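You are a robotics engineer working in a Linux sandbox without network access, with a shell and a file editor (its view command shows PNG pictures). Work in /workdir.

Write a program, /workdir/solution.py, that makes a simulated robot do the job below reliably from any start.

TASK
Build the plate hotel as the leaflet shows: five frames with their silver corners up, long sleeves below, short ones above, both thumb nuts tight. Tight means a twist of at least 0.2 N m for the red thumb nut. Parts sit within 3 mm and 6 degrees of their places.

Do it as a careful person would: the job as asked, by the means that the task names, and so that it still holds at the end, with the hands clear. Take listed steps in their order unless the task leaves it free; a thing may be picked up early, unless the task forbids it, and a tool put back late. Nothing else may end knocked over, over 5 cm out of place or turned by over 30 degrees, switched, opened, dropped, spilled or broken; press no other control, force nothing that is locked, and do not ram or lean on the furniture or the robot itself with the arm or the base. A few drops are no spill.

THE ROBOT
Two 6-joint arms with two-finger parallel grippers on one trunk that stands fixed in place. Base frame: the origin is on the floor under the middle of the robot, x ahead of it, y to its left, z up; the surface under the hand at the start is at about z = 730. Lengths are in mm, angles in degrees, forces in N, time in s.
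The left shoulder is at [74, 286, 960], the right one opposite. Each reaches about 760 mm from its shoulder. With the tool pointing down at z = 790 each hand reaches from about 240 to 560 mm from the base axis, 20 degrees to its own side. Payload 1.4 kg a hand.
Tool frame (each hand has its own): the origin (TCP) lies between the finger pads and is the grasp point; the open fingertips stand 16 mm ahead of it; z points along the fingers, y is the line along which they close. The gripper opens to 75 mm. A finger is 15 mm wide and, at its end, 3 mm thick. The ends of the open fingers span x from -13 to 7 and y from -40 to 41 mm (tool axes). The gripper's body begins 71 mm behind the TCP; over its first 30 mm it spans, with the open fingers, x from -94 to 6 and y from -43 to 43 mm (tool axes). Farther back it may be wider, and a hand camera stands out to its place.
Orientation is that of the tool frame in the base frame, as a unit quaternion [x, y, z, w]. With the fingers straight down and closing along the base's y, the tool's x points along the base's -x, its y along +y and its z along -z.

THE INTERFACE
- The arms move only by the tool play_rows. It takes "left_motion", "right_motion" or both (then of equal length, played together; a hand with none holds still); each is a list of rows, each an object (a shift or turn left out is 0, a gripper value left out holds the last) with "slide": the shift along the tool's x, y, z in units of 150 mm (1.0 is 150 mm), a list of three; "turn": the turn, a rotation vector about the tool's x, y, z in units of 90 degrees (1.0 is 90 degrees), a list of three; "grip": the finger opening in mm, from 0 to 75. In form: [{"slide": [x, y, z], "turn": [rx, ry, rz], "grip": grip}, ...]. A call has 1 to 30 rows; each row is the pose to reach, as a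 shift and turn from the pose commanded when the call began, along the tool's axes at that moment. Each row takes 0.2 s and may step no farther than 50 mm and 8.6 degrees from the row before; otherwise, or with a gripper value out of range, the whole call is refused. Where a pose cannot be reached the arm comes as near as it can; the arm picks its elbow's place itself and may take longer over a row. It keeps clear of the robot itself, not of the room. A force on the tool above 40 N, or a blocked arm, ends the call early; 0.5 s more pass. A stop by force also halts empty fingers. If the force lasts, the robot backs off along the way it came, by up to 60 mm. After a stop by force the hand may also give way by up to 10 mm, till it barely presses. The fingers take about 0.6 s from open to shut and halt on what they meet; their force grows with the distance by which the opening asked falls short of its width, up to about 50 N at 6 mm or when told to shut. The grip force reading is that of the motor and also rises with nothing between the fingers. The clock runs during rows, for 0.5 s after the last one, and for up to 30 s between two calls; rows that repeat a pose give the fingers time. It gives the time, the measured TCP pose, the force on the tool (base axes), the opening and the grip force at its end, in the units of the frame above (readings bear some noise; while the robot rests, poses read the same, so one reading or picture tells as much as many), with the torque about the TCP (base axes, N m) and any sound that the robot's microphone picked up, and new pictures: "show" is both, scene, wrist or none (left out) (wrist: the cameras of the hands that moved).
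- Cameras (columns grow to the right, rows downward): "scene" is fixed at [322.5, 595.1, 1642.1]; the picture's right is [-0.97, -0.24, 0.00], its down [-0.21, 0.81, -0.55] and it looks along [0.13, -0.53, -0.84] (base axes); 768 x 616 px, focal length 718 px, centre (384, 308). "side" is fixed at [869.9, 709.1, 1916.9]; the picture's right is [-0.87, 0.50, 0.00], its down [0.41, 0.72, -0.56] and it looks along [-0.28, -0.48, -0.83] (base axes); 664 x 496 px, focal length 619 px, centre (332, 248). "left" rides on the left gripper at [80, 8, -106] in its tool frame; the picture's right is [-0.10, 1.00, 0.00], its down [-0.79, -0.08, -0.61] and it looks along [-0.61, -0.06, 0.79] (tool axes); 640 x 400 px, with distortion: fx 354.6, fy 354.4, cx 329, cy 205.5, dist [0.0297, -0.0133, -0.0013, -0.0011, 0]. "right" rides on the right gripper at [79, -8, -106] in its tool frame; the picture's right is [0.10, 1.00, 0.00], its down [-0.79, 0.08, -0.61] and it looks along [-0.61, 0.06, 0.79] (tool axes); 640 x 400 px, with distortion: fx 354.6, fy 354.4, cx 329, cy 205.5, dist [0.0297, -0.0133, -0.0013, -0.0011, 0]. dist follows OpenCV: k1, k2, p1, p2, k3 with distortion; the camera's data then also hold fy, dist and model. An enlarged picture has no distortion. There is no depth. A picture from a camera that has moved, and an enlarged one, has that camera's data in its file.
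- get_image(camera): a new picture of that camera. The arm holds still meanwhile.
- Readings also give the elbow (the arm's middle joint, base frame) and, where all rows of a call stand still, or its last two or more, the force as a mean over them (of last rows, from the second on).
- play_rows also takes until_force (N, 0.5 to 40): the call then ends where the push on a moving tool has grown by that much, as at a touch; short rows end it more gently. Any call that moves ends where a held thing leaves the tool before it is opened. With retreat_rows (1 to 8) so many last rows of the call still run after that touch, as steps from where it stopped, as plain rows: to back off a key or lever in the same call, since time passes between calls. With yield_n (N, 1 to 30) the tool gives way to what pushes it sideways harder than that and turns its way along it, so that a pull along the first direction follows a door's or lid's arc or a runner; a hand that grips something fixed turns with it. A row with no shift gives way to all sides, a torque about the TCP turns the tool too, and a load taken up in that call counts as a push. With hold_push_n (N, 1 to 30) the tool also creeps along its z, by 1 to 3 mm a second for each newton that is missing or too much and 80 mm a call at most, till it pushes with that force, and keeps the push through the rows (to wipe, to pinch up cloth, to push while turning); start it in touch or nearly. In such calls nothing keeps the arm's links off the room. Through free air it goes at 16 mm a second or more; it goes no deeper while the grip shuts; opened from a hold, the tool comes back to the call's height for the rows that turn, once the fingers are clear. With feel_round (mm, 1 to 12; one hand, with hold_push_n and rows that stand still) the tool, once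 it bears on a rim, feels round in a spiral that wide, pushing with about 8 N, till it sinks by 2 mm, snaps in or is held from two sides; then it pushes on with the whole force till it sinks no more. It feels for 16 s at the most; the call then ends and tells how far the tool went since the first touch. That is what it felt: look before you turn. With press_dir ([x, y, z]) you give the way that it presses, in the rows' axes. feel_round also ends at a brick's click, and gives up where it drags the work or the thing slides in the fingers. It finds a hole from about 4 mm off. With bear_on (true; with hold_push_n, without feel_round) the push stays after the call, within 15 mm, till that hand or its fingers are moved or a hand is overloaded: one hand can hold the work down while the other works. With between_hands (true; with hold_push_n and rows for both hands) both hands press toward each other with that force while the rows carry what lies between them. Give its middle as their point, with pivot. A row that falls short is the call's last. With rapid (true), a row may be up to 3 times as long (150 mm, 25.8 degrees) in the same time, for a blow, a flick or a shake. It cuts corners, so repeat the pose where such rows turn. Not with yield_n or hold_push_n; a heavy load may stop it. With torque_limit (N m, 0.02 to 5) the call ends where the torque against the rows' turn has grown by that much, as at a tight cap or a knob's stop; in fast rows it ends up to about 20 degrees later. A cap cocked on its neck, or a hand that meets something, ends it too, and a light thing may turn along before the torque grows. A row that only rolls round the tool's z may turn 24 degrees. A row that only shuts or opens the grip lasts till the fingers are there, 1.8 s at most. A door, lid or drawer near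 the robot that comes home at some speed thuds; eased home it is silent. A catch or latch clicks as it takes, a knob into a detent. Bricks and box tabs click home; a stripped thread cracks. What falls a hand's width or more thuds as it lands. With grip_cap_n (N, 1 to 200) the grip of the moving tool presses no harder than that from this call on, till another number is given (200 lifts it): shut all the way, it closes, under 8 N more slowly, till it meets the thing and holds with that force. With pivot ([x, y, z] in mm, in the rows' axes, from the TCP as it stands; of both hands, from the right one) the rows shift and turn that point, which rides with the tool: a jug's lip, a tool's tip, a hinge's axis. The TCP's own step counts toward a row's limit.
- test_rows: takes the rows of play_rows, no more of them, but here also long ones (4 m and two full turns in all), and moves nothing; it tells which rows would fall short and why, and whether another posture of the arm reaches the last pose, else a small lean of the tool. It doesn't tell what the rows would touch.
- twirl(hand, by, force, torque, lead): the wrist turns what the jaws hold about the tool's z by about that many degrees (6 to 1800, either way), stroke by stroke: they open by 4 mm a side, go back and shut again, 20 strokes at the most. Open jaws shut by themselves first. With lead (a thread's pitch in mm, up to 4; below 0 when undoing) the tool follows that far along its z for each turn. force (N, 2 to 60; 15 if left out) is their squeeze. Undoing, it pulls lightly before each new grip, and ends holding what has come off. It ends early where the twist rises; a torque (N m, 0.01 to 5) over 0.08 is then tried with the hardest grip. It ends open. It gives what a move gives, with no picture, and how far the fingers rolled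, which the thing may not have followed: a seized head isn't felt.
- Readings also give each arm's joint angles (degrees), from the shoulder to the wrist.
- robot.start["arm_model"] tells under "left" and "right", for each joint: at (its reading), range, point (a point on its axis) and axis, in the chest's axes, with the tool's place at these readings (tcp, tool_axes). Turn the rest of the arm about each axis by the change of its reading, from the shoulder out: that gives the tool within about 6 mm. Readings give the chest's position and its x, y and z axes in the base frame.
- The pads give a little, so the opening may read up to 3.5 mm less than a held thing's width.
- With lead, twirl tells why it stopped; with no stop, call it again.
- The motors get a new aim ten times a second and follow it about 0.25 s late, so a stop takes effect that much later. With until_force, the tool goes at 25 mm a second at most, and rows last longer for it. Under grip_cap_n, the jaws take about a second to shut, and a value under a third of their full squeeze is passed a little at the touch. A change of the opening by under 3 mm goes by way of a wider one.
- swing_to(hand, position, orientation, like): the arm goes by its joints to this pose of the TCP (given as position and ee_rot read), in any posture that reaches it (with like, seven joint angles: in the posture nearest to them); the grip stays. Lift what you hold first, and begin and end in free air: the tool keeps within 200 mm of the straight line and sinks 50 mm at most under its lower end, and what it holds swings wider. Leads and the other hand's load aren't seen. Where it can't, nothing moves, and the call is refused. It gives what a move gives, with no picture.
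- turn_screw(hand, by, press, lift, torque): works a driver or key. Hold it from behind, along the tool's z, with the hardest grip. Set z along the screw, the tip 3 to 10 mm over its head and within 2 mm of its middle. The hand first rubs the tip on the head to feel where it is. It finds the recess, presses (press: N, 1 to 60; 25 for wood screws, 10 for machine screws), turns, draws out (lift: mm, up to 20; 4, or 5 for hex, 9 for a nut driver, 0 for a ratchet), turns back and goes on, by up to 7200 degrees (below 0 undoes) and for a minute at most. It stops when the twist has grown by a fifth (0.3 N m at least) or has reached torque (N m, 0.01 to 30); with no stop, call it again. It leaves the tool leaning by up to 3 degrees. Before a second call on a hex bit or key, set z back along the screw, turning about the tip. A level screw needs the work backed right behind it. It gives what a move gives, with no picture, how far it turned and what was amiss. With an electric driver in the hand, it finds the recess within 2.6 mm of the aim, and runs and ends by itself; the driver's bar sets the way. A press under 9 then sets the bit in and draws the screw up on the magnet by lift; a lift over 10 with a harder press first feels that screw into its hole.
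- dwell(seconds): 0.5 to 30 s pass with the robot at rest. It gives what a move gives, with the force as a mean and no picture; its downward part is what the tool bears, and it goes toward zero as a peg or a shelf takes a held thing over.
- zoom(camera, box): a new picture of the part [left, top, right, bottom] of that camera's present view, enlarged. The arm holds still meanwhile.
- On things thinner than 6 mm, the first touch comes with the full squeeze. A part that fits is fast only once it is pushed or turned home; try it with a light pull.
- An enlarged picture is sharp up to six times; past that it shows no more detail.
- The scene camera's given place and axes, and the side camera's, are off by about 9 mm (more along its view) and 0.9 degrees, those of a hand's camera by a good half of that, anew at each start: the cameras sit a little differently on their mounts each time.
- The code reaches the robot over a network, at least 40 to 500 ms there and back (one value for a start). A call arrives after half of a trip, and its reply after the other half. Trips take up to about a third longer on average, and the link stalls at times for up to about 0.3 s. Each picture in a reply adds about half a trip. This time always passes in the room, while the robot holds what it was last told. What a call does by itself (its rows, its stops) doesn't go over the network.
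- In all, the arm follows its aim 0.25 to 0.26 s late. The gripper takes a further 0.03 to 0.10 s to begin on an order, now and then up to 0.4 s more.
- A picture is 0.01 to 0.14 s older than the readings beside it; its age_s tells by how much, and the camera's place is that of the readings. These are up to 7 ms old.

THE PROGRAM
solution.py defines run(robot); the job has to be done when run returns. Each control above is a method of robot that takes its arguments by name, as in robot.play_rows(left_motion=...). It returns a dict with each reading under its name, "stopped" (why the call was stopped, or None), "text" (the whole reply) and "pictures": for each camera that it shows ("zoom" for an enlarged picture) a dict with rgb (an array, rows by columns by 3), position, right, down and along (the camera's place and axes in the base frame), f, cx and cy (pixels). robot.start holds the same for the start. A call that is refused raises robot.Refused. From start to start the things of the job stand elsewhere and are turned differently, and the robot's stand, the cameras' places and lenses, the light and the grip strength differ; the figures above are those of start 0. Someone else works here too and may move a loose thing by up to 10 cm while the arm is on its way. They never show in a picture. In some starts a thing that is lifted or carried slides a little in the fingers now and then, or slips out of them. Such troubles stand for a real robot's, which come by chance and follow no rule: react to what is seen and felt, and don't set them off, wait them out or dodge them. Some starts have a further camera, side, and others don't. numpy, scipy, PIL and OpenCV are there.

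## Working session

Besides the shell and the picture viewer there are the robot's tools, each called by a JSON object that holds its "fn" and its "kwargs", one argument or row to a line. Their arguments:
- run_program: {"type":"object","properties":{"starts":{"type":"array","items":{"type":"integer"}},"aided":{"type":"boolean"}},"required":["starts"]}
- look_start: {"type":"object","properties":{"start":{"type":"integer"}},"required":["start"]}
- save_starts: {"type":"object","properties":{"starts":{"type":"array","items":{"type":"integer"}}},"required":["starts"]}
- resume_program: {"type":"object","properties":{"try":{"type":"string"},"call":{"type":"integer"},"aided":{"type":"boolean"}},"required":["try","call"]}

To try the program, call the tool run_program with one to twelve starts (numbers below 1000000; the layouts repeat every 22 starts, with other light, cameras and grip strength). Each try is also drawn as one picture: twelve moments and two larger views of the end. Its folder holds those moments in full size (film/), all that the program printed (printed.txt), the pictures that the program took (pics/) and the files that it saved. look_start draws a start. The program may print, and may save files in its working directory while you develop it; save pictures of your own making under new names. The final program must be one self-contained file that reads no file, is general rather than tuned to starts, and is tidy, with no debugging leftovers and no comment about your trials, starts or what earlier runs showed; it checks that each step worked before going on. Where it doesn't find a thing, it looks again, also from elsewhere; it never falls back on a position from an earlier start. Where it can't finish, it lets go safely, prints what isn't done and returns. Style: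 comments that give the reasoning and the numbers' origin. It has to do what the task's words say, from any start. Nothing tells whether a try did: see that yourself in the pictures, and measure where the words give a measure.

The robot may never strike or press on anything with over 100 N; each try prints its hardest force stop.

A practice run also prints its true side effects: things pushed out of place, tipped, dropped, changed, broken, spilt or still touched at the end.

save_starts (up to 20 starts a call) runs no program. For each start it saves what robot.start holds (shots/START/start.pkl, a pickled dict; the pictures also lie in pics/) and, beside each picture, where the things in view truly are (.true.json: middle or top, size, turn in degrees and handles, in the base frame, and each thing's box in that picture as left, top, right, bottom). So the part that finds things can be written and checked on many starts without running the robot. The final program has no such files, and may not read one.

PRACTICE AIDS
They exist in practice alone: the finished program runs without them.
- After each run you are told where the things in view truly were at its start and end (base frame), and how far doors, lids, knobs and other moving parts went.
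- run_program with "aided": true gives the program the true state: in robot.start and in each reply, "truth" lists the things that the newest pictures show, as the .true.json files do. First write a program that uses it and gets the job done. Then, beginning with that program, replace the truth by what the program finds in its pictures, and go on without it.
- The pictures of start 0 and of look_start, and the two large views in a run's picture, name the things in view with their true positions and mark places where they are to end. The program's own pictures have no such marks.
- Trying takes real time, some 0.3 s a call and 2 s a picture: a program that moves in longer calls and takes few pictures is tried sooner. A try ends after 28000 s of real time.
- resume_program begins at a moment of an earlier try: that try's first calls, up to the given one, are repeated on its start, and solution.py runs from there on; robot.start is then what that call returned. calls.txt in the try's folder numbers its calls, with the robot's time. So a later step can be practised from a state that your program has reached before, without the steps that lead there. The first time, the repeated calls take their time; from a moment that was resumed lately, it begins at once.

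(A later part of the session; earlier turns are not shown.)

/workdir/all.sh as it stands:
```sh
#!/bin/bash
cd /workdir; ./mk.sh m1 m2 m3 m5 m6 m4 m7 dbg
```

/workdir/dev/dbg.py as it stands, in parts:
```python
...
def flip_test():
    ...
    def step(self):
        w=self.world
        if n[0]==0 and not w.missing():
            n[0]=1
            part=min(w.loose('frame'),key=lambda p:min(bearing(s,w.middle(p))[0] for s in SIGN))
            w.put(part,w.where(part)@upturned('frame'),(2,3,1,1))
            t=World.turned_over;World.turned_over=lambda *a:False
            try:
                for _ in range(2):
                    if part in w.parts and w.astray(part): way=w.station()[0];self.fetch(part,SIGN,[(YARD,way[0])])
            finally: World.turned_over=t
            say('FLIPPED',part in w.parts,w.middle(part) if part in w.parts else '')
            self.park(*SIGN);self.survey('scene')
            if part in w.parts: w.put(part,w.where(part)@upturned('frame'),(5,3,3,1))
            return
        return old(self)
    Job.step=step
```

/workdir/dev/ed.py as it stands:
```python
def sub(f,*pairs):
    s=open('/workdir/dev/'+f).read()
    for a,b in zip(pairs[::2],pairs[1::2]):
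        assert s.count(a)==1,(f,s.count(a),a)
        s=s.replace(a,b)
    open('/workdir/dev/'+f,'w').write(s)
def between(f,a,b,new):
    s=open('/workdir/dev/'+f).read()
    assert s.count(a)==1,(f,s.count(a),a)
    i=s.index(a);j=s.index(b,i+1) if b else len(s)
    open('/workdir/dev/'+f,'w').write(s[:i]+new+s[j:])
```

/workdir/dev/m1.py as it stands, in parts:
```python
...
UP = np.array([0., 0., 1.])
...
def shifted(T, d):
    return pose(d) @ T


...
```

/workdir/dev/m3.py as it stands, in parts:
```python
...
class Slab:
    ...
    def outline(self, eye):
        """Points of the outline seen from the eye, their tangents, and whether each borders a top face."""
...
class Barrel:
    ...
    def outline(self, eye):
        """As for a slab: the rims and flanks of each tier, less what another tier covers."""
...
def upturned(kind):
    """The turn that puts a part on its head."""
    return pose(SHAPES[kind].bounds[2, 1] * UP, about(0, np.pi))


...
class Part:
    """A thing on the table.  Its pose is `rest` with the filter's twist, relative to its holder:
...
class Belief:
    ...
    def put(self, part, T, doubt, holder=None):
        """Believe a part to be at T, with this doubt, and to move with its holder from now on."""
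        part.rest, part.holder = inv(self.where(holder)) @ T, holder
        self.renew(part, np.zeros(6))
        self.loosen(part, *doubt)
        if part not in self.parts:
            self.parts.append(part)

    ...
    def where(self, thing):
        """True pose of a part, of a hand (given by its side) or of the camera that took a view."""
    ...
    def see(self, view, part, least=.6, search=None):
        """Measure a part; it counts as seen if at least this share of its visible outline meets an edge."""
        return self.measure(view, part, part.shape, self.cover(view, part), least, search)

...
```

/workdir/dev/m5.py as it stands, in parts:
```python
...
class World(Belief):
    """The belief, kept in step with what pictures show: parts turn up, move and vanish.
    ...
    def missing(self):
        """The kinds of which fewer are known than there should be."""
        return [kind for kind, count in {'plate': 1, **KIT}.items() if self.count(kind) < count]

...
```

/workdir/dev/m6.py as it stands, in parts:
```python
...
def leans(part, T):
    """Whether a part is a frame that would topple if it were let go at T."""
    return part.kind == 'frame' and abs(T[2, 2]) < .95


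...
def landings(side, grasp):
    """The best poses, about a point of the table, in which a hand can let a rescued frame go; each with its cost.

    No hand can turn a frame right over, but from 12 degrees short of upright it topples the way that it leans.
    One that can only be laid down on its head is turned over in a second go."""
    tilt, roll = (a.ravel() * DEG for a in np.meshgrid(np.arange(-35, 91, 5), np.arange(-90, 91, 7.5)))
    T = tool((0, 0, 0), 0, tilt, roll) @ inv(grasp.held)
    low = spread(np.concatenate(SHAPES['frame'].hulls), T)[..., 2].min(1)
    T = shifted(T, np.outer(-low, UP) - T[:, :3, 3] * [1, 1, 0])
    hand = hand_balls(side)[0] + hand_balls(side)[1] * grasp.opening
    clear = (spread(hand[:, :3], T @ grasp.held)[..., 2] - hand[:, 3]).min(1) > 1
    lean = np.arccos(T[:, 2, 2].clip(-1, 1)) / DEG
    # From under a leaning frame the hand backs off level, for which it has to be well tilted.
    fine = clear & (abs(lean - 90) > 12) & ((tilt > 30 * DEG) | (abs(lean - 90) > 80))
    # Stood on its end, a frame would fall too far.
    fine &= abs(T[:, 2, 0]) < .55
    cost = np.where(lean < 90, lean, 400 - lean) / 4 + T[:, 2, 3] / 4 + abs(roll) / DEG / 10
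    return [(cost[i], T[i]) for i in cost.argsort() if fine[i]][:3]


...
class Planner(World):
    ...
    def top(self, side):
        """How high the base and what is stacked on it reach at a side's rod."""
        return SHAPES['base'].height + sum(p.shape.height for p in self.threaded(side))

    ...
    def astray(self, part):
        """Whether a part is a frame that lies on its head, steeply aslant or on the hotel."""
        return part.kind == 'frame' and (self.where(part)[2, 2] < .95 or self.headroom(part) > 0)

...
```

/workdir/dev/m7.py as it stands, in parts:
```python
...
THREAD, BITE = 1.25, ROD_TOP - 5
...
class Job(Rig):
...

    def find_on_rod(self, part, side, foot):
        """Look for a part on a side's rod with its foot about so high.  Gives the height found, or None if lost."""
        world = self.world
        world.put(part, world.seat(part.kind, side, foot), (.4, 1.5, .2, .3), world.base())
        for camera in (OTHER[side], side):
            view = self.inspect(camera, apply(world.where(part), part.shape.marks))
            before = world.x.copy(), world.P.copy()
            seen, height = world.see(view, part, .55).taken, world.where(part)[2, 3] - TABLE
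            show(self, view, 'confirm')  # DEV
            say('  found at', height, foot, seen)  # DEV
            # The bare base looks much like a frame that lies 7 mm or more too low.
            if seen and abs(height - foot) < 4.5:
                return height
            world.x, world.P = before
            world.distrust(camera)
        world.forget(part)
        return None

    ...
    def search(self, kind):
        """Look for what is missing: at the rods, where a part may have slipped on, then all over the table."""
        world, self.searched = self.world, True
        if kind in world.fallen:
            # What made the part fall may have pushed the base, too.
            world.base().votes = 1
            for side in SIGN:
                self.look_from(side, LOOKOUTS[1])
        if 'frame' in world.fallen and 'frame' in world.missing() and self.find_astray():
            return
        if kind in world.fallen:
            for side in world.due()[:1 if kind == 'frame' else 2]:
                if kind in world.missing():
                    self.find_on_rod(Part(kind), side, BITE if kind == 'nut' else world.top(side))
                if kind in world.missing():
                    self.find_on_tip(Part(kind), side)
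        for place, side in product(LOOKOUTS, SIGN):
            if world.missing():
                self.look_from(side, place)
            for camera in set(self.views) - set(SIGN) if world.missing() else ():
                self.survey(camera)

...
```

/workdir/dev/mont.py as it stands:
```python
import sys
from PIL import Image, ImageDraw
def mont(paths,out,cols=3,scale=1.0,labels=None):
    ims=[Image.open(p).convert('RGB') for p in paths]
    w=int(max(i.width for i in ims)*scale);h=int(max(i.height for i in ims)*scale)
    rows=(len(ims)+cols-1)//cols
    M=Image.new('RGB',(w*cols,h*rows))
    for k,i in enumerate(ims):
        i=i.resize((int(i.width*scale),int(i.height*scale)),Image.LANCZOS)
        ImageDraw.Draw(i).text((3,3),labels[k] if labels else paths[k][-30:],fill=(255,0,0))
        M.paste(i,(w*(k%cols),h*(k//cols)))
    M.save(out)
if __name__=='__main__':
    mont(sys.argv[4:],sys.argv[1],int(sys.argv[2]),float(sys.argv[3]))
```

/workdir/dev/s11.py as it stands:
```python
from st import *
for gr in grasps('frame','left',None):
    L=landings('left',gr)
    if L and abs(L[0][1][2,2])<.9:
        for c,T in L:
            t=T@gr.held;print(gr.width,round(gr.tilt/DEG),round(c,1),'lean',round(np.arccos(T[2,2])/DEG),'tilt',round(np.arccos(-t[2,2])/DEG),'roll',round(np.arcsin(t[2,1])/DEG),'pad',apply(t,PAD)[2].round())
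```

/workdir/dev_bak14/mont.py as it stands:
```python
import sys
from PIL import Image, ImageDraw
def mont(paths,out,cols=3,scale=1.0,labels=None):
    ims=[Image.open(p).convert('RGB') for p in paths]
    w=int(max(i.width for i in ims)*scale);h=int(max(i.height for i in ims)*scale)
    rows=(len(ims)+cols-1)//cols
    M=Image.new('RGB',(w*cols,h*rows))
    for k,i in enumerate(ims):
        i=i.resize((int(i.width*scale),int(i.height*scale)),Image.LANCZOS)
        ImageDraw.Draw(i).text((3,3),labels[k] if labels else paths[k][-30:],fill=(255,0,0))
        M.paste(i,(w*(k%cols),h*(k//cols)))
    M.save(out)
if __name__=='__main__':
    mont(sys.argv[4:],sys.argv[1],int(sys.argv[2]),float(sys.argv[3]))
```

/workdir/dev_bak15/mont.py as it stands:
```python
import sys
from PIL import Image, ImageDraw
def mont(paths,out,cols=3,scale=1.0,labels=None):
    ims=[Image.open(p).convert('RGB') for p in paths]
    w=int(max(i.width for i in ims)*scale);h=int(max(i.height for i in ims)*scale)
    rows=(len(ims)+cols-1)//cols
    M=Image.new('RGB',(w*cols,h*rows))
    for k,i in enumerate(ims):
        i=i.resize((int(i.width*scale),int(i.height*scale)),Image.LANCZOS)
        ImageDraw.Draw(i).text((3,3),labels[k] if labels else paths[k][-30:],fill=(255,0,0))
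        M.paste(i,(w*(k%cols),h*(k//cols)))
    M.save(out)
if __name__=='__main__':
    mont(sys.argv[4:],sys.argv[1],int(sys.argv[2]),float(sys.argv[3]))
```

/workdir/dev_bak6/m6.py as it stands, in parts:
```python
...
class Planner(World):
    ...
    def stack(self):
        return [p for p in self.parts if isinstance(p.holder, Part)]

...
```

```bash
cd /workdir/runs; grep -a "fetch\|take\|MISHAP\|way up\|TEXT\|shut\|INJ\|found at\|perched\|station\|drag " 038_start52/say.txt | sed 's/\[\[1.0.*heard/heard/' | cut -c1-200 | head -50
```

```text
  44.8 station 0 [581.9   -7.13] 92.6 70.91 best 70.91 stay 70.91 []
  44.8 take nut right [ 390.86 -169.46  729.66] cost 3.3 tilt 37.88 width 27.2 pitch 0 thread 45.2
  56.5   way up nut 0.58 0.44
  63.2   shut 25.9 56.7
  82.9   TEXT  heard: thud
  86.1 INJECTED
  86.1 MISHAP injected drop
  96.1 station 23 [512.02  60.  ] 90.0 213.1 best 213.1 stay 971.72 [('long', array([483.,  14.]), 2.0), ('long', array([664., 125.]), 7.0), ('nut', array([518., 135.]), 4.0)]
  96.1 fetch to [320.   0. 730.] -45.0 0.0
  96.1 take long left [482.94  13.67 729.98] cost 2.1 tilt 37.92 width 18.0 pitch 0 thread 36.0
 111.3   shut 16.6 57.3
 124.0 station 0 [582.52  -8.01] 92.73 97.03 best 97.03 stay 97.03 [('nut', array([586., -72.]), 11.0)]
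 124.0 fetch to [320.  60. 730.] -45.0 0.0
 124.0 take nut left [585.67 -73.14 749.51] cost 10.81 tilt 53.05 width 27.2 pitch 0 thread 45.2
 132.3   way up nut 0.5 0.43
 138.8   shut 9.4
 138.8 MISHAP the fingers missed the thumb nut
 147.2 station 20 [511.98  30.  ] 90.0 152.07 best 152.07 stay 971.66 [('nut', array([518., 135.]), 4.0)]
 147.2 fetch to [320.  60. 730.] -45.0 0.0
 147.2 take nut left [518.39 134.59 729.1 ] cost 4.09 tilt 37.82 width 27.2 pitch 0 thread 45.2
 155.6   way up nut 0.7 0.56
 162.1   shut 25.8 56.8
 175.2 station 20 [512.01  30.  ] 90.0 130.05 best 130.05 stay 971.77 []
 175.2 drag [582.69  -8.01 730.02] 92.73 [512.01  30.   730.  ] 90.0 [(array([84.,  0., 90.,  1.]), 58, 0), (array([-84.,   0.,  90.,   1.]), 58, 0)]
 205.7 station 26 [512.19  90.  ] 90.0 232.65 best 232.65 stay 916.67 [('frame', array([510., 288.]), 7.0)]
 205.7 fetch to [500. 340. 730.] -90.0 0.0
 205.7 take frame left [510.49 287.66 729.99] cost 6.69 tilt 34.01 width 47 pitch 0 fetch 65.0
 220.2   way up frame 0.77 0.42
 227.0   shut 46.0 56.4
 239.2 station 26 [512.22  90.  ] 90.0 182.94 best 182.94 stay 916.44 [('long', array([664., 125.]), 7.0)]
 239.2 fetch to [320. -60. 730.] -45.0 0.0
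 239.2 take long left [663.83 125.41 729.11] cost 7.17 tilt 44.25 width 18.0 pitch 0 thread 36.0
 254.0   shut 16.8 56.3
 270.2 station 26 [512.29  90.  ] 90.0 233.76 best 233.76 stay 916.31 [('frame', array([603., 243.]), 9.0)]
 270.2 MISHAP a frame cannot be fetched
 289.1 station 32 [512.3 150. ] 90.0 345.13 best 345.13 stay 916.24 [('frame', array([505., 338.]), 7.0), ('frame', array([603., 243.]), 7.0)]
 289.1 fetch to [500. 420. 730.] 150.0 0.0
 289.1 take frame left [504.95 338.42 729.99] cost 6.67 tilt 34.02 width 47 pitch 0 thread 65.0
 297.5   way up frame 0.82 0.67
 304.1   shut 46.2 57.1
 317.6 station 32 [511.93 150.  ] 90.0 271.49 best 271.49 stay 916.09 [('frame', array([603., 243.]), 7.0)]
 317.6 fetch to [660. 200. 730.] 90.0 0.0
 317.6 take frame left [602.92 242.82 729.99] cost 7.27 tilt 40.0 width 47 pitch 0 thread 65.0
 325.8   way up frame 0.91 0.76
 332.3   shut 46.0 57.0
 334.9 MISHAP stopped in row 1 (left hand): the held thing left the tool; the commanded pose is now the measured one
 341.2 station 32 [511.89 150.  ] 90.0 271.52 best 271.52 stay 916.04 [('frame', array([607., 244.]), 7.0)]
 341.2 fetch to [660. 220. 730.] -90.0 0.0
 341.2 take frame left [607.36 243.91 729.85] cost 7.4 tilt 39.95 width 47 pitch 0 fetch 65.0
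 349.6   way up frame 0.81 0.56
```

```bash
cd /workdir/runs; export OMP_NUM_THREADS=1; grep -a "confirm" 038_start32/say.txt | cut -c1-100; for d in 037_start* 038_start*; do grep -a -B1 "found at .* 14 " $d/say.txt | grep -a "confirm\|found" | awk '{printf "%s ", ($2=="pic")? $6" "$7 : $4" "$6" |"}'; echo; done; rm -f /tmp/m.png; python3 ../dev/mont.py /tmp/m.png 2 0.5 $(ls 038_start32/*confirm.jpg) $(ls 038_start3200/*confirm.jpg) $(ls 038_start3206/*confirm.jpg); grep -n "SILVER_CORNERS =" -A8 ../dev/m3.py; grep -n "def see(" -A42 ../dev/m3.py
```

```text
 265.3     pic 53 right confirm ba1.00/0.35 fr0.60/0.91 |base [0.97 4.16 0.77 1.04]
ba0.92/0.28 fr0.81/0.90 14.56 True | 

ba1.00/0.63 fr0.85/0.89 13.51 True | 
ba!0.54/0.64 fr!0.47/0.85 14.12 False | ba0.94/0.33 fr0.76/0.94 13.06 True | 
ba1.00/0.61 fr0.84/0.91 13.88 True | 
ba!0.52/0.64 fr!0.54/0.85 14.3 False | ba0.82/0.36 fr0.75/0.94 13.13 True | 
ba0.61/0.64 fr0.69/0.84 14.1 True | 
ba0.97/0.54 fr0.89/0.89 14.88 True | 
ba!0.57/0.64 fr0.74/0.86 13.51 True | 
ba0.98/0.36 fr0.92/0.90 14.19 True | 
ba!0.44/0.63 fr!0.36/0.84 14.11 False | ba0.68/0.48 fr0.67/0.95 13.53 True | 
ba0.65/0.64 fr0.70/0.84 13.85 True | 
ba1.00/0.62 fr0.87/0.88 13.59 True | 
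ba1.00/0.35 fr0.92/0.90 14.37 True | 
ba1.00/0.35 fr0.60/0.91 12.23 True | 
ba0.64/0.64 fr0.66/0.86 14.21 True | 
ba1.00/0.28 fr0.97/0.94 13.57 True | 
ba0.72/0.65 fr0.79/0.86 13.38 True | 
ba0.96/0.61 fr!0.52/0.91 13.99 False | ba0.81/0.49 fr0.76/0.90 12.62 True | 

ba0.68/0.65 fr0.72/0.86 14.26 True | 
157:SILVER_CORNERS = [b for s in BOTH for u in BOTH for b in ((54 * s, 68 * s, 44 * u, 47 * u, 12, 18),
158-                                                          (65 * s, 68 * s, 33 * u, 47 * u, 12, 18))]
159-SHAPES = {
160-    'base': Slab('dark', [(-102, 102, -52, 52, 0, 14)],
161-                 [(s * SPAN - 4, s * SPAN + 4, -4, 4, 14, ROD_TOP) for s in BOTH], 8),
162-    'frame': Slab('dark', [b for s in BOTH for b in ((-68, 68, 31 * s, 47 * s, 6, 12), (52 * s, 68 * s, -47, 47, 6, 12),
163-                                                     (68 * s, 99 * s, -15.5, 15.5, 0, 12))], SILVER_CORNERS, 3.5),
164-    'plate': Slab('white', [(-99, 99, -44, 44, 5.8, 6)],
165-                  [(x - 3, x + 3, 23 * s, 29 * s, 6, 16) for x in (-81, -27, 27, 81) for s in BOTH], 8),
583:    def see(self, view, part, least=.6, search=None):
584-        """Measure a part; it counts as seen if at least this share of its visible outline meets an edge."""
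585-        return self.measure(view, part, part.shape, self.cover(view, part), least, search)
586-
587-    def see_rod(self, view, base, end, foot):
588-        """Measure the rod at one end of the base, as far as it stands bare above `foot`."""
589-        return self.measure(view, base, Rod(end * SPAN, foot), self.cover(view, base), .5)
590-
591-    def see_fingers(self, view):
592-        """The fingers' shape is known, so their outline tells where the camera sits on the hand."""
593-        fingers = Part('fingers')
594-        fingers.holder = view.camera
595-        return self.measure(view, fingers, Fingers(self.arms[view.camera].opening), lambda Y: Y[:, 2] < 0, .6)
```

View /tmp/m.png

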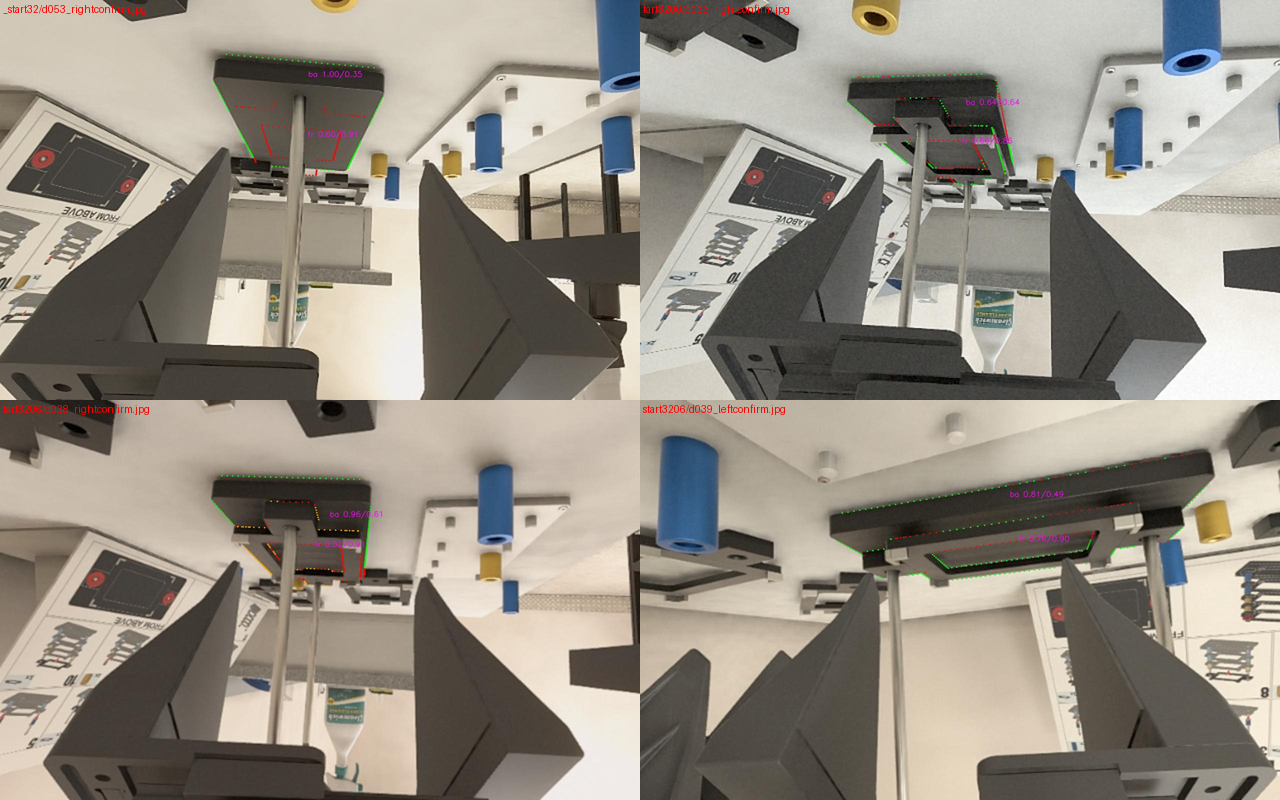

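```bash
cd /workdir/runs/038_start3203; export OMP_NUM_THREADS=1; sed -n '/63.8   shut/,/106.9 fetch/p' say.txt | cut -c1-160; ls film; ls d0*.jpg | sed -n '12,24p' | tr '\n' ' '; python3 - <<'E'
import cv2,numpy as np,glob
fs=sorted(glob.glob('film/*.png'))[2:8]
ims=[cv2.resize(cv2.imread(f)[100:400,80:400],(426,400),interpolation=cv2.INTER_CUBIC) for f in fs]
for im,f in zip(ims,fs): cv2.putText(im,f[5:],(5,20),0,.6,(0,0,255),2)
cv2.imwrite('/tmp/m.png',np.vstack([np.hstack(ims[:3]),np.hstack(ims[3:])]))
E
```

```text
  63.8   shut 46.2 51.6
  67.5     pic 17 left  fr0.92/0.45
 102.5     pic 18 left  fi0.93/1.00 fr!0.15/0.55 fr!0.11/0.55
 102.5 FLIPPED True [399.27 205.73 736.  ]
 106.9     pic 19 scene  fr!0.21/1.00 fr!0.20/1.00
 106.9 STATE 45 0 True
 106.9     pic 20 scene  fr!0.10/0.94 fr!0.21/0.94
 106.9 station 11 [541.66 -60.  ] 90.0 191.72 best 191.72 stay 467.09 [('short', array([512.,  15.]), 2.0)]
 106.9 fetch to [340.  60. 730.] -45.0 0.0
00_0s.png
01_21s.png
02_43s.png
03_61s.png
04_81s.png
05_100s.png
06_107s.png
07_125s.png
08_140s.png
09_166s.png
10_195s.png
11_227s.png
d012_scene.jpg d013_right.jpg d014_left.jpg d015_side.jpg d016_left.jpg d017_left.jpg d018_left.jpg d019_scene.jpg d020_scene.jpg d021_left.jpg d022_left.jpg d023_left.jpg d024_scene.jpg 
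```

View /tmp/m.png

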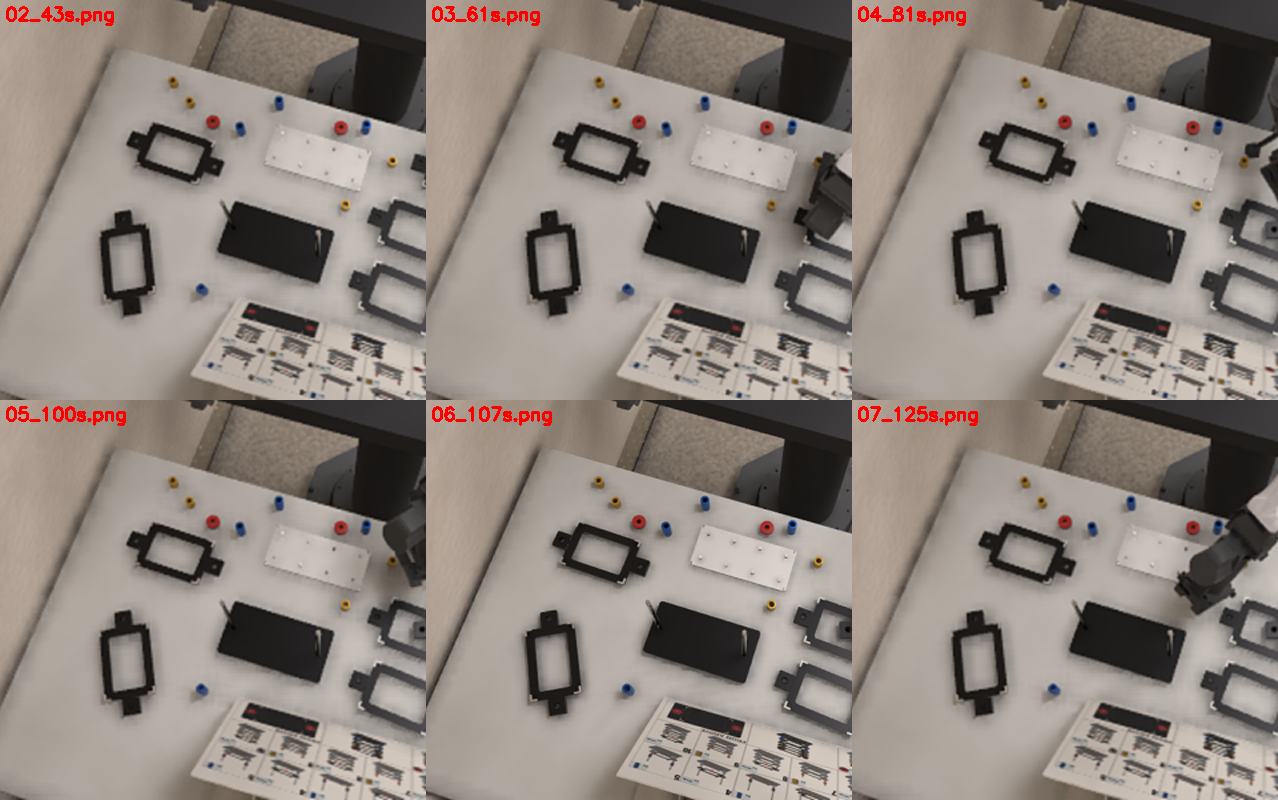

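```bash
cd /workdir/dev; export OMP_NUM_THREADS=1; cat > /tmp/e.py <<'E'
from ed import *
sub('m6.py',"np.meshgrid(np.arange(-35, 91, 5), np.arange(-90, 91, 7.5)))","np.meshgrid(np.arange(-35, 106, 5), np.arange(-90, 91, 7.5)))")
sub('m6.py',"(abs(lean - 90) > 12)","(abs(lean - 90) > 23)")
sub('m6.py',"but from 12 degrees short of upright it topples the way that it leans.","but leaning by over 23 degrees it topples the way that it leans.")
sub('m7.py','''    def find_on_rod(self, part, side, foot):
        """Look for a part on a side's rod with its foot about so high.  Gives the height found, or None if lost."""
''','''    def find_on_rod(self, part, side, foot, least=.55):
        """Look for a part on a side's rod with its foot about so high.  Gives the height found, or None if lost."""
''')
sub('m7.py',"world.see(view, part, .55).taken, world.where","world.see(view, part, least).taken, world.where")
sub('m7.py',"""                if kind in world.missing():
                    self.find_on_rod(Part(kind), side, BITE if kind == 'nut' else world.top(side))
""","""                # From one end, the bare base's edges can pass for three fifths of a frame's outline.
                least = .7 if kind == 'frame' and not world.stack() else .55
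                if kind in world.missing():
                    self.find_on_rod(Part(kind), side, BITE if kind == 'nut' else world.top(side), least)
""")
sub('dbg.py',"""            t=World.turned_over;World.turned_over=lambda *a:False
""","""            t=World.turned_over;World.turned_over=lambda *a:False
            sv=World.survey
            def survey(s,view):
                T=s.where(part) if part in s.parts and part.holder is None and s.astray(part) else None
                if T is not None: s.put(part,T@upturned('frame'),(3,.3,3,.3))
                out=sv(s,view)
                if T is not None and part in s.parts: s.put(part,shifted(s.where(part)@upturned('frame'),-6*UP),(1,1,1,1))
                return out
            World.survey=survey
""")
sub('dbg.py',"finally: World.turned_over=t","finally: World.turned_over=t;World.survey=sv")
E
PYTHONPATH=. python3 /tmp/e.py;  python3 s11.py | sort | uniq -c | grep -v "lean 1[0-9][0-9]"
(OVER=1 timeout 150 python3 dry.py 14 > /tmp/o14.txt 2>&1 &); OVER=1 timeout 150 python3 dry.py 5; sleep 3; cat /tmp/o14.txt; grep -a "fetch to\|rescue" /tmp/dry_5.txt /tmp/dry_14.txt -h| head -30
```

```text
      1 16 -20 37.4 lean 64 tilt 105 roll 50 pad 116.0
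      1 16 -20 37.9 lean 66 tilt 105 roll -57 pad 111.0
      1 16 -20 37.9 lean 66 tilt 105 roll 57 pad 111.0
      1 16 -20 37.9 lean 66 tilt 105 roll 57 pad 98.0
      1 16 -28 35.2 lean 60 tilt 105 roll 50 pad 109.0
      1 16 -28 36.1 lean 63 tilt 105 roll 57 pad 105.0
      1 16 -28 36.1 lean 63 tilt 105 roll 57 pad 94.0
      1 16 -28 36.4 lean 61 tilt 100 roll -44 pad 117.0
      1 16 -28 36.4 lean 61 tilt 100 roll 44 pad 117.0
      1 16 -28 36.7 lean 66 tilt 105 roll -63 pad 99.0
      1 16 -28 36.7 lean 66 tilt 105 roll 63 pad 84.0
      1 16 -28 36.7 lean 66 tilt 105 roll 63 pad 91.0
      1 16 -28 37.4 lean 64 tilt 100 roll -51 pad 116.0
      1 16 -28 37.4 lean 64 tilt 100 roll 51 pad 99.0
      1 47 -28 36.4 lean 66 tilt 90 roll -30 pad 108.0
      1 47 -28 36.4 lean 66 tilt 90 roll 30 pad 108.0
5 OK  1376s cpu39 BASE519,30,-89@90,90 Lf40 Rl38 Ll38 Lf40 Rl38 Ll38 Rf40 Rs38 Ls38 (Lf35) (Lf28) Lf40 Rs38 Ls38 (Rf45) (Rf28) Rf40 Rn38 Ln38
 361.8 fetch to [480. 300. 748.] -90.0 180.0
 361.8 take frame left [634. 279. 748.] cost 6.71 tilt 35.0 width 47 pitch 180 rescue 65.0
 383.8 fetch to [680.   320.   794.56] -83.42 64.23
 383.8 take frame left [480. 300. 748.] cost 18.23 tilt 28.0 width 16 pitch 180 rescue 34.0
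 511.8 fetch to [ 460. -240.  748.] -90.0 180.0
 511.8 take frame right [ 682. -233.  748.] cost 7.89 tilt 45.0 width 47 pitch 180 rescue 65.0
 534.4 fetch to [ 680.   -300.    794.56] -96.58 64.23
 534.4 take frame right [ 460. -240.  748.] cost 17.93 tilt 28.0 width 16 pitch 180 rescue 34.0
 361.4 fetch to [480. 300. 748.] 90.0 180.0
 361.4 take frame left [653. 270. 748.] cost 7.24 tilt 45.0 width 47 pitch 180 rescue 65.0
 383.8 fetch to [680.   320.   794.56] -83.42 64.23
 383.8 take frame left [480. 300. 748.] cost 18.23 tilt 28.0 width 16 pitch 180 rescue 34.0
 514.2 fetch to [ 480. -280.  748.] 90.0 180.0
 514.2 take frame right [ 748. -245.  748.] cost 15.36 tilt 50.0 width 47 pitch 180 rescue 65.0
 540.2 fetch to [ 460. -300.  748.] -90.0 180.0
 540.2 take frame right [ 480. -280.  748.] cost 3.45 tilt 20.0 width 47 pitch 180 rescue 65.0
 556.6 fetch to [400.   280.   791.71] -29.05 65.9
 556.6 take frame right [ 460. -300.  748.] cost 30.23 tilt 20.0 width 16 pitch 180 rescue 34.0
```

```bash
cd /workdir/dev; for n in 3200 3201 3203 3206 3208 3211; do echo 'def hook(job): flip_test()' > hook_$n.py; done; cat /tmp/o14.txt; sed -i 's/            if part in w.parts: w.put(part,w.where(part)@upturned(.frame.),(5,3,3,1))/            if part not in w.parts: raise SystemExit\n            w.put(part,w.where(part)@upturned("frame"),(5,3,3,1));self.fetch(part,SIGN,[(YARD,way[0])])\n            if part in w.parts and w.astray(part): self.fetch(part,SIGN,[(YARD,way[0])])\n            self.park(*SIGN);self.survey("scene");say("FLIPPED",part in w.parts,w.middle(part) if part in w.parts else "");raise SystemExit/' dbg.py; sed -i 's/        if n\[0\]==0 and not w.missing():/        if n[0]: raise SystemExit\n        if not w.missing():/' dbg.py; tail -28 dbg.py; cd ..; ./all.sh
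```

```text
14 OK  1423s cpu44 BASE554,0,-89@90,90 Lf40 Rl38 Ll38 Lf40 Rl38 Ll38 Rf40 Rs38 Ls38 (Lf45) (Lf28) Lf40 Rs38 Ls38 (Rf50) (Rf20) (Rf20) Lf40 Rn38 Ln38
        w=self.world
        if n[0]: raise SystemExit
        if not w.missing():
            n[0]=1
            part=min(w.loose('frame'),key=lambda p:min(bearing(s,w.middle(p))[0] for s in SIGN))
            w.put(part,w.where(part)@upturned('frame'),(2,3,1,1))
            t=World.turned_over;World.turned_over=lambda *a:False
            sv=World.survey
            def survey(s,view):
                T=s.where(part) if part in s.parts and part.holder is None and s.astray(part) else None
                if T is not None: s.put(part,T@upturned('frame'),(3,.3,3,.3))
                out=sv(s,view)
                if T is not None and part in s.parts: s.put(part,shifted(s.where(part)@upturned('frame'),-6*UP),(1,1,1,1))
                return out
            World.survey=survey
            try:
                for _ in range(2):
                    if part in w.parts and w.astray(part): way=w.station()[0];self.fetch(part,SIGN,[(YARD,way[0])])
            finally: World.turned_over=t;World.survey=sv
            say('FLIPPED',part in w.parts,w.middle(part) if part in w.parts else '')
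            self.park(*SIGN);self.survey('scene')
            if part not in w.parts: raise SystemExit
            w.put(part,w.where(part)@upturned("frame"),(5,3,3,1));self.fetch(part,SIGN,[(YARD,way[0])])
            if part in w.parts and w.astray(part): self.fetch(part,SIGN,[(YARD,way[0])])
            self.park(*SIGN);self.survey("scene");say("FLIPPED",part in w.parts,w.middle(part) if part in w.parts else "");raise SystemExit
            return
        return old(self)
    Job.step=step
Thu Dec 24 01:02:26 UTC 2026
```

{"fn": "run_program", "kwargs": {
  "starts": [3200,3201,3203,3206,3208,3211],
  "aided": true
}}

```text
start 3200: the program ran to its end; ended at 87 s after 43 calls; force stops 0; side effects: none; picture: runs/039_start3200/film.png
truly, at the start (base frame, mm): hotel base middle [568.0, -3.0, 837.0], turned -91.0 degrees; plate frame middle [644.0, 218.0, 739.0], turned -92.0 degrees; long sleeve middle [329.0, -56.0, 750.0], turned -50.0 degrees; long sleeve middle [429.0, -58.0, 756.0], turned 143.0 degrees; plate frame middle [663.0, -245.0, 739.0], turned 110.0 degrees; long sleeve middle [458.0, 124.0, 750.0], turned 139.0 degrees; long sleeve middle [433.0, -177.0, 750.0], turned 117.0 degrees; plate frame middle [517.0, 269.0, 739.0], turned -86.0 degrees; short sleeve middle [420.0, 30.0, 748.0], turned 98.0 degrees; short sleeve middle [484.0, 74.0, 742.0], turned -111.0 degrees; plate frame middle [494.0, -355.0, 739.0], turned -90.0 degrees; short sleeve middle [552.0, -191.0, 742.0], turned -93.0 degrees; short sleeve middle [325.0, -130.0, 742.0], turned -33.0 degrees; plate frame middle [383.0, 230.0, 739.0], turned -90.0 degrees; red thumb nut middle [378.0, -293.0, 738.0], turned -19.0 degrees; red thumb nut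 middle [373.0, -345.0, 738.0], turned 13.0 degrees
truly, at the end (base frame, mm): hotel base middle [568.0, -3.0, 837.0], turned -91.0 degrees; plate frame middle [644.0, 218.0, 739.0], turned -92.0 degrees; long sleeve middle [329.0, -56.0, 750.0], turned -50.0 degrees; long sleeve middle [429.0, -58.0, 756.0], turned 143.0 degrees; plate frame middle [663.0, -245.0, 739.0], turned 110.0 degrees; long sleeve middle [458.0, 124.0, 750.0], turned 139.0 degrees; long sleeve middle [433.0, -177.0, 750.0], turned 117.0 degrees; plate frame middle [517.0, 269.0, 739.0], turned -86.0 degrees; short sleeve middle [420.0, 30.0, 748.0], turned 98.0 degrees; short sleeve middle [484.0, 74.0, 742.0], turned -111.0 degrees; plate frame middle [494.0, -355.0, 739.0], turned -90.0 degrees; short sleeve middle [552.0, -191.0, 742.0], turned -93.0 degrees; short sleeve middle [325.0, -130.0, 742.0], turned -33.0 degrees; plate frame middle [362.0, 193.0, 739.0], turned -106.0 degrees; red thumb nut middle [378.0, -293.0, 738.0], turned -19.0 degrees; red thumb nut middle [373.0, -345.0, 738.0], turned 13.0 degrees
At 70 s: the frame is not seen in the hand.
stack 0 tight set() t 86.4

start 3201: the program ran to its end; ended at 84 s after 43 calls; force stops 0; side effects: none; picture: runs/039_start3201/film.png
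truly, at the start (base frame, mm): hotel base middle [480.0, -31.0, 837.0], turned -90.0 degrees; plate frame middle [573.0, 227.0, 739.0], turned -87.0 degrees; long sleeve middle [385.0, -146.0, 750.0], turned -86.0 degrees; long sleeve middle [625.0, 1.0, 750.0], turned -38.0 degrees; plate frame middle [708.0, -283.0, 739.0], turned 12.0 degrees; long sleeve middle [275.0, -153.0, 750.0], turned -122.0 degrees; long sleeve middle [434.0, 104.0, 750.0], turned 152.0 degrees; plate frame middle [457.0, 232.0, 739.0], turned -91.0 degrees; short sleeve middle [486.0, 101.0, 742.0], turned 138.0 degrees; short sleeve middle [290.0, 102.0, 742.0], turned -95.0 degrees; plate frame middle [473.0, -266.0, 739.0], turned -89.0 degrees; short sleeve middle [569.0, 42.0, 742.0], turned -68.0 degrees; short sleeve middle [350.0, -197.0, 742.0], turned 43.0 degrees; plate frame middle [335.0, 230.0, 739.0], turned -86.0 degrees; red thumb nut middle [408.0, -431.0, 738.0], turned 26.0 degrees; red thumb nut middle [325.0, -265.0, 738.0], turned 61.0 degrees
truly, at the end (base frame, mm): hotel base middle [480.0, -31.0, 837.0], turned -90.0 degrees; plate frame middle [573.0, 227.0, 739.0], turned -87.0 degrees; long sleeve middle [385.0, -146.0, 750.0], turned -86.0 degrees; long sleeve middle [625.0, 1.0, 750.0], turned -38.0 degrees; plate frame middle [708.0, -283.0, 739.0], turned 12.0 degrees; long sleeve middle [275.0, -153.0, 750.0], turned -122.0 degrees; long sleeve middle [434.0, 104.0, 750.0], turned 152.0 degrees; plate frame middle [457.0, 232.0, 739.0], turned -91.0 degrees; short sleeve middle [486.0, 101.0, 742.0], turned 138.0 degrees; short sleeve middle [290.0, 102.0, 742.0], turned -95.0 degrees; plate frame middle [473.0, -266.0, 739.0], turned -89.0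 degrees; short sleeve middle [569.0, 42.0, 742.0], turned -68.0 degrees; short sleeve middle [350.0, -197.0, 742.0], turned 43.0 degrees; plate frame middle [323.0, 255.0, 739.0], turned -90.0 degrees; red thumb nut middle [408.0, -431.0, 738.0], turned 26.0 degrees; red thumb nut middle [325.0, -265.0, 738.0], turned 61.0 degrees
At 68 s: the frame is not seen in the hand.
stack 0 tight set() t 83.4

start 3203: the program ran to its end; ended at 82 s after 43 calls; force stops 0; side effects: none; picture: runs/039_start3203/film.png
truly, at the start (base frame, mm): hotel base middle [595.0, -96.0, 837.0], turned 89.0 degrees; plate frame middle [629.0, 158.0, 739.0], turned -95.0 degrees; long sleeve middle [722.0, -197.0, 750.0], turned -78.0 degrees; long sleeve middle [327.0, -176.0, 750.0], turned 12.0 degrees; plate frame middle [713.0, -353.0, 739.0], turned -153.0 degrees; long sleeve middle [326.0, 6.0, 750.0], turned -82.0 degrees; long sleeve middle [403.0, -232.0, 750.0], turned -59.0 degrees; plate frame middle [498.0, 159.0, 739.0], turned -94.0 degrees; short sleeve middle [490.0, 11.0, 742.0], turned 44.0 degrees; short sleeve middle [344.0, -399.0, 742.0], turned -114.0 degrees; plate frame middle [485.0, -343.0, 739.0], turned 88.0 degrees; short sleeve middle [376.0, -351.0, 742.0], turned 156.0 degrees; short sleeve middle [379.0, 75.0, 742.0], turned -67.0 degrees; plate frame middle [365.0, 212.0, 739.0], turned -91.0 degrees; red thumb nut middle [338.0, -42.0, 738.0], turned 23.0 degrees; red thumb nut middle [402.0, -292.0, 738.0], turned -168.0 degrees
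truly, at the end (base frame, mm): hotel base middle [595.0, -96.0, 837.0], turned 89.0 degrees; plate frame middle [629.0, 158.0, 739.0], turned -95.0 degrees; long sleeve middle [722.0, -197.0, 750.0], turned -78.0 degrees; long sleeve middle [327.0, -176.0, 750.0], turned 12.0 degrees; plate frame middle [713.0, -353.0, 739.0], turned -153.0 degrees; long sleeve middle [326.0, 6.0, 750.0], turned -82.0 degrees; long sleeve middle [403.0, -232.0, 750.0], turned -59.0 degrees; plate frame middle [498.0, 159.0, 739.0], turned -94.0 degrees; short sleeve middle [490.0, 11.0, 742.0], turned 44.0 degrees; short sleeve middle [344.0, -399.0, 742.0], turned -114.0 degrees; plate frame middle [485.0, -343.0, 739.0], turned 88.0 degrees; short sleeve middle [376.0, -351.0, 742.0], turned 156.0 degrees; short sleeve middle [379.0, 75.0, 742.0], turned -67.0 degrees; plate frame middle [358.0, 256.0, 739.0], turned -90.0 degrees; red thumb nut middle [338.0, -42.0, 738.0], turned 23.0 degrees; red thumb nut middle [402.0, -292.0, 738.0], turned -168.0 degrees
At 74 s: a frame cannot be fetched.
stack 0 tight set() t 82.0

start 3206: the program ran to its end; ended at 87 s after 43 calls; force stops 0; side effects: none; picture: runs/039_start3206/film.png
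truly, at the start (base frame, mm): hotel base middle [582.0, -12.0, 837.0], turned 26.0 degrees; plate frame middle [658.0, 277.0, 739.0], turned -89.0 degrees; long sleeve middle [419.0, -101.0, 750.0], turned 40.0 degrees; long sleeve middle [683.0, 119.0, 750.0], turned 85.0 degrees; plate frame middle [683.0, -233.0, 739.0], turned -44.0 degrees; long sleeve middle [357.0, -163.0, 750.0], turned -83.0 degrees; long sleeve middle [335.0, 167.0, 750.0], turned 109.0 degrees; plate frame middle [501.0, 210.0, 739.0], turned -90.0 degrees; short sleeve middle [600.0, 128.0, 742.0], turned 8.0 degrees; short sleeve middle [370.0, -236.0, 742.0], turned -65.0 degrees; plate frame middle [507.0, -259.0, 739.0], turned -84.0 degrees; short sleeve middle [331.0, -322.0, 742.0], turned 24.0 degrees; short sleeve middle [389.0, 35.0, 748.0], turned -123.0 degrees; plate frame middle [381.0, 313.0, 739.0], turned -90.0 degrees; red thumb nut middle [379.0, -298.0, 738.0], turned 124.0 degrees; red thumb nut middle [364.0, -372.0, 738.0], turned 139.0 degrees
truly, at the end (base frame, mm): hotel base middle [582.0, -12.0, 837.0], turned 26.0 degrees; plate frame middle [658.0, 277.0, 739.0], turned -89.0 degrees; long sleeve middle [419.0, -101.0, 750.0], turned 40.0 degrees; long sleeve middle [683.0, 119.0, 750.0], turned 85.0 degrees; plate frame middle [683.0, -233.0, 739.0], turned -44.0 degrees; long sleeve middle [357.0, -163.0, 750.0], turned -83.0 degrees; long sleeve middle [335.0, 167.0, 750.0], turned 109.0 degrees; plate frame middle [501.0, 210.0, 739.0], turned -90.0 degrees; short sleeve middle [600.0, 128.0, 742.0], turned 8.0 degrees; short sleeve middle [370.0, -236.0, 742.0], turned -65.0 degrees; plate frame middle [507.0, -259.0, 739.0], turned -84.0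 degrees; short sleeve middle [331.0, -322.0, 742.0], turned 24.0 degrees; short sleeve middle [389.0, 35.0, 748.0], turned -123.0 degrees; plate frame middle [347.0, 319.0, 739.0], turned -90.0 degrees; red thumb nut middle [379.0, -298.0, 738.0], turned 124.0 degrees; red thumb nut middle [364.0, -372.0, 738.0], turned 139.0 degrees
At 79 s: a frame cannot be fetched.
stack 0 tight set() t 86.9

start 3208: the program ran to its end; ended at 145 s after 56 calls; force stops 0; side effects: none; picture: runs/039_start3208/film.png
truly, at the start (base frame, mm): hotel base middle [464.0, 31.0, 837.0], turned -93.0 degrees; plate frame middle [636.0, 312.0, 739.0], turned -81.0 degrees; long sleeve middle [379.0, -116.0, 750.0], turned 33.0 degrees; long sleeve middle [599.0, 44.0, 750.0], turned 81.0 degrees; plate frame middle [666.0, -282.0, 739.0], turned 168.0 degrees; long sleeve middle [413.0, 160.0, 750.0], turned -89.0 degrees; long sleeve middle [585.0, 130.0, 750.0], turned 173.0 degrees; plate frame middle [433.0, 353.0, 739.0], turned -92.0 degrees; short sleeve middle [312.0, 170.0, 742.0], turned 150.0 degrees; short sleeve middle [540.0, 193.0, 742.0], turned -120.0 degrees; plate frame middle [436.0, -246.0, 739.0], turned -93.0 degrees; short sleeve middle [280.0, 15.0, 742.0], turned -141.0 degrees; short sleeve middle [327.0, -139.0, 742.0], turned 173.0 degrees; plate frame middle [308.0, 313.0, 739.0], turned 82.0 degrees; red thumb nut middle [327.0, -246.0, 738.0], turned -13.0 degrees; red thumb nut middle [351.0, -182.0, 738.0], turned -15.0 degrees
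truly, at the end (base frame, mm): hotel base middle [464.0, 31.0, 837.0], turned -93.0 degrees; plate frame middle [636.0, 312.0, 739.0], turned -81.0 degrees; long sleeve middle [379.0, -116.0, 750.0], turned 33.0 degrees; long sleeve middle [599.0, 44.0, 750.0], turned 81.0 degrees; plate frame middle [666.0, -282.0, 739.0], turned 168.0 degrees; long sleeve middle [413.0, 160.0, 750.0], turned -89.0 degrees; long sleeve middle [585.0, 130.0, 750.0], turned 173.0 degrees; plate frame middle [433.0, 353.0, 739.0], turned -92.0 degrees; short sleeve middle [312.0, 170.0, 742.0], turned 150.0 degrees; short sleeve middle [540.0, 193.0, 742.0], turned -120.0 degrees; plate frame middle [436.0, -246.0, 739.0], turned -93.0 degrees; short sleeve middle [280.0, 15.0, 742.0], turned -141.0 degrees; short sleeve middle [327.0, -139.0, 742.0], turned 173.0 degrees; plate frame middle [688.0, -114.0, 739.0], turned 91.0 degrees; red thumb nut middle [327.0, -246.0, 738.0], turned -13.0 degrees; red thumb nut middle [351.0, -182.0, 738.0], turned -15.0 degrees
At 137 s: the frame is not where it was.
stack 0 tight set() t 144.8

start 3211: the program ran to its end; ended at 97 s after 47 calls; force stops 0; side effects: none; picture: runs/039_start3211/film.png
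truly, at the start (base frame, mm): hotel base middle [455.0, 30.0, 837.0], turned -90.0 degrees; plate frame middle [543.0, 307.0, 739.0], turned -104.0 degrees; long sleeve middle [648.0, 54.0, 750.0], turned -112.0 degrees; long sleeve middle [367.0, 48.0, 750.0], turned 77.0 degrees; plate frame middle [592.0, -205.0, 739.0], turned -16.0 degrees; long sleeve middle [566.0, 25.0, 750.0], turned -27.0 degrees; long sleeve middle [307.0, 49.0, 756.0], turned -53.0 degrees; plate frame middle [399.0, 258.0, 739.0], turned -93.0 degrees; short sleeve middle [237.0, 58.0, 742.0], turned -155.0 degrees; short sleeve middle [344.0, 127.0, 748.0], turned -70.0 degrees; plate frame middle [412.0, -252.0, 739.0], turned -88.0 degrees; short sleeve middle [225.0, -70.0, 742.0], turned -138.0 degrees; short sleeve middle [432.0, -107.0, 742.0], turned 9.0 degrees; plate frame middle [283.0, 286.0, 739.0], turned -91.0 degrees; red thumb nut middle [317.0, -94.0, 738.0], turned 112.0 degrees; red thumb nut middle [319.0, -182.0, 738.0], turned 19.0 degrees
truly, at the end (base frame, mm): hotel base middle [455.0, 30.0, 837.0], turned -90.0 degrees; plate frame middle [543.0, 307.0, 739.0], turned -104.0 degrees; long sleeve middle [648.0, 54.0, 750.0], turned -112.0 degrees; long sleeve middle [367.0, 48.0, 750.0], turned 77.0 degrees; plate frame middle [592.0, -205.0, 739.0], turned -16.0 degrees; long sleeve middle [566.0, 25.0, 750.0], turned -27.0 degrees; long sleeve middle [307.0, 49.0, 756.0], turned -53.0 degrees; plate frame middle [399.0, 258.0, 739.0], turned -93.0 degrees; short sleeve middle [237.0, 58.0, 742.0], turned -155.0 degrees; short sleeve middle [344.0, 127.0, 748.0], turned -70.0 degrees; plate frame middle [412.0, -252.0, 739.0], turned -88.0 degrees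; short sleeve middle [225.0, -70.0, 742.0], turned -138.0 degrees; short sleeve middle [432.0, -107.0, 742.0], turned 9.0 degrees; plate frame middle [264.0, 263.0, 739.0], turned -90.0 degrees; red thumb nut middle [317.0, -94.0, 738.0], turned 112.0 degrees; red thumb nut middle [319.0, -182.0, 738.0], turned 19.0 degrees
At 89 s: a frame cannot be fetched.
stack 0 tight set() t 97.2
```

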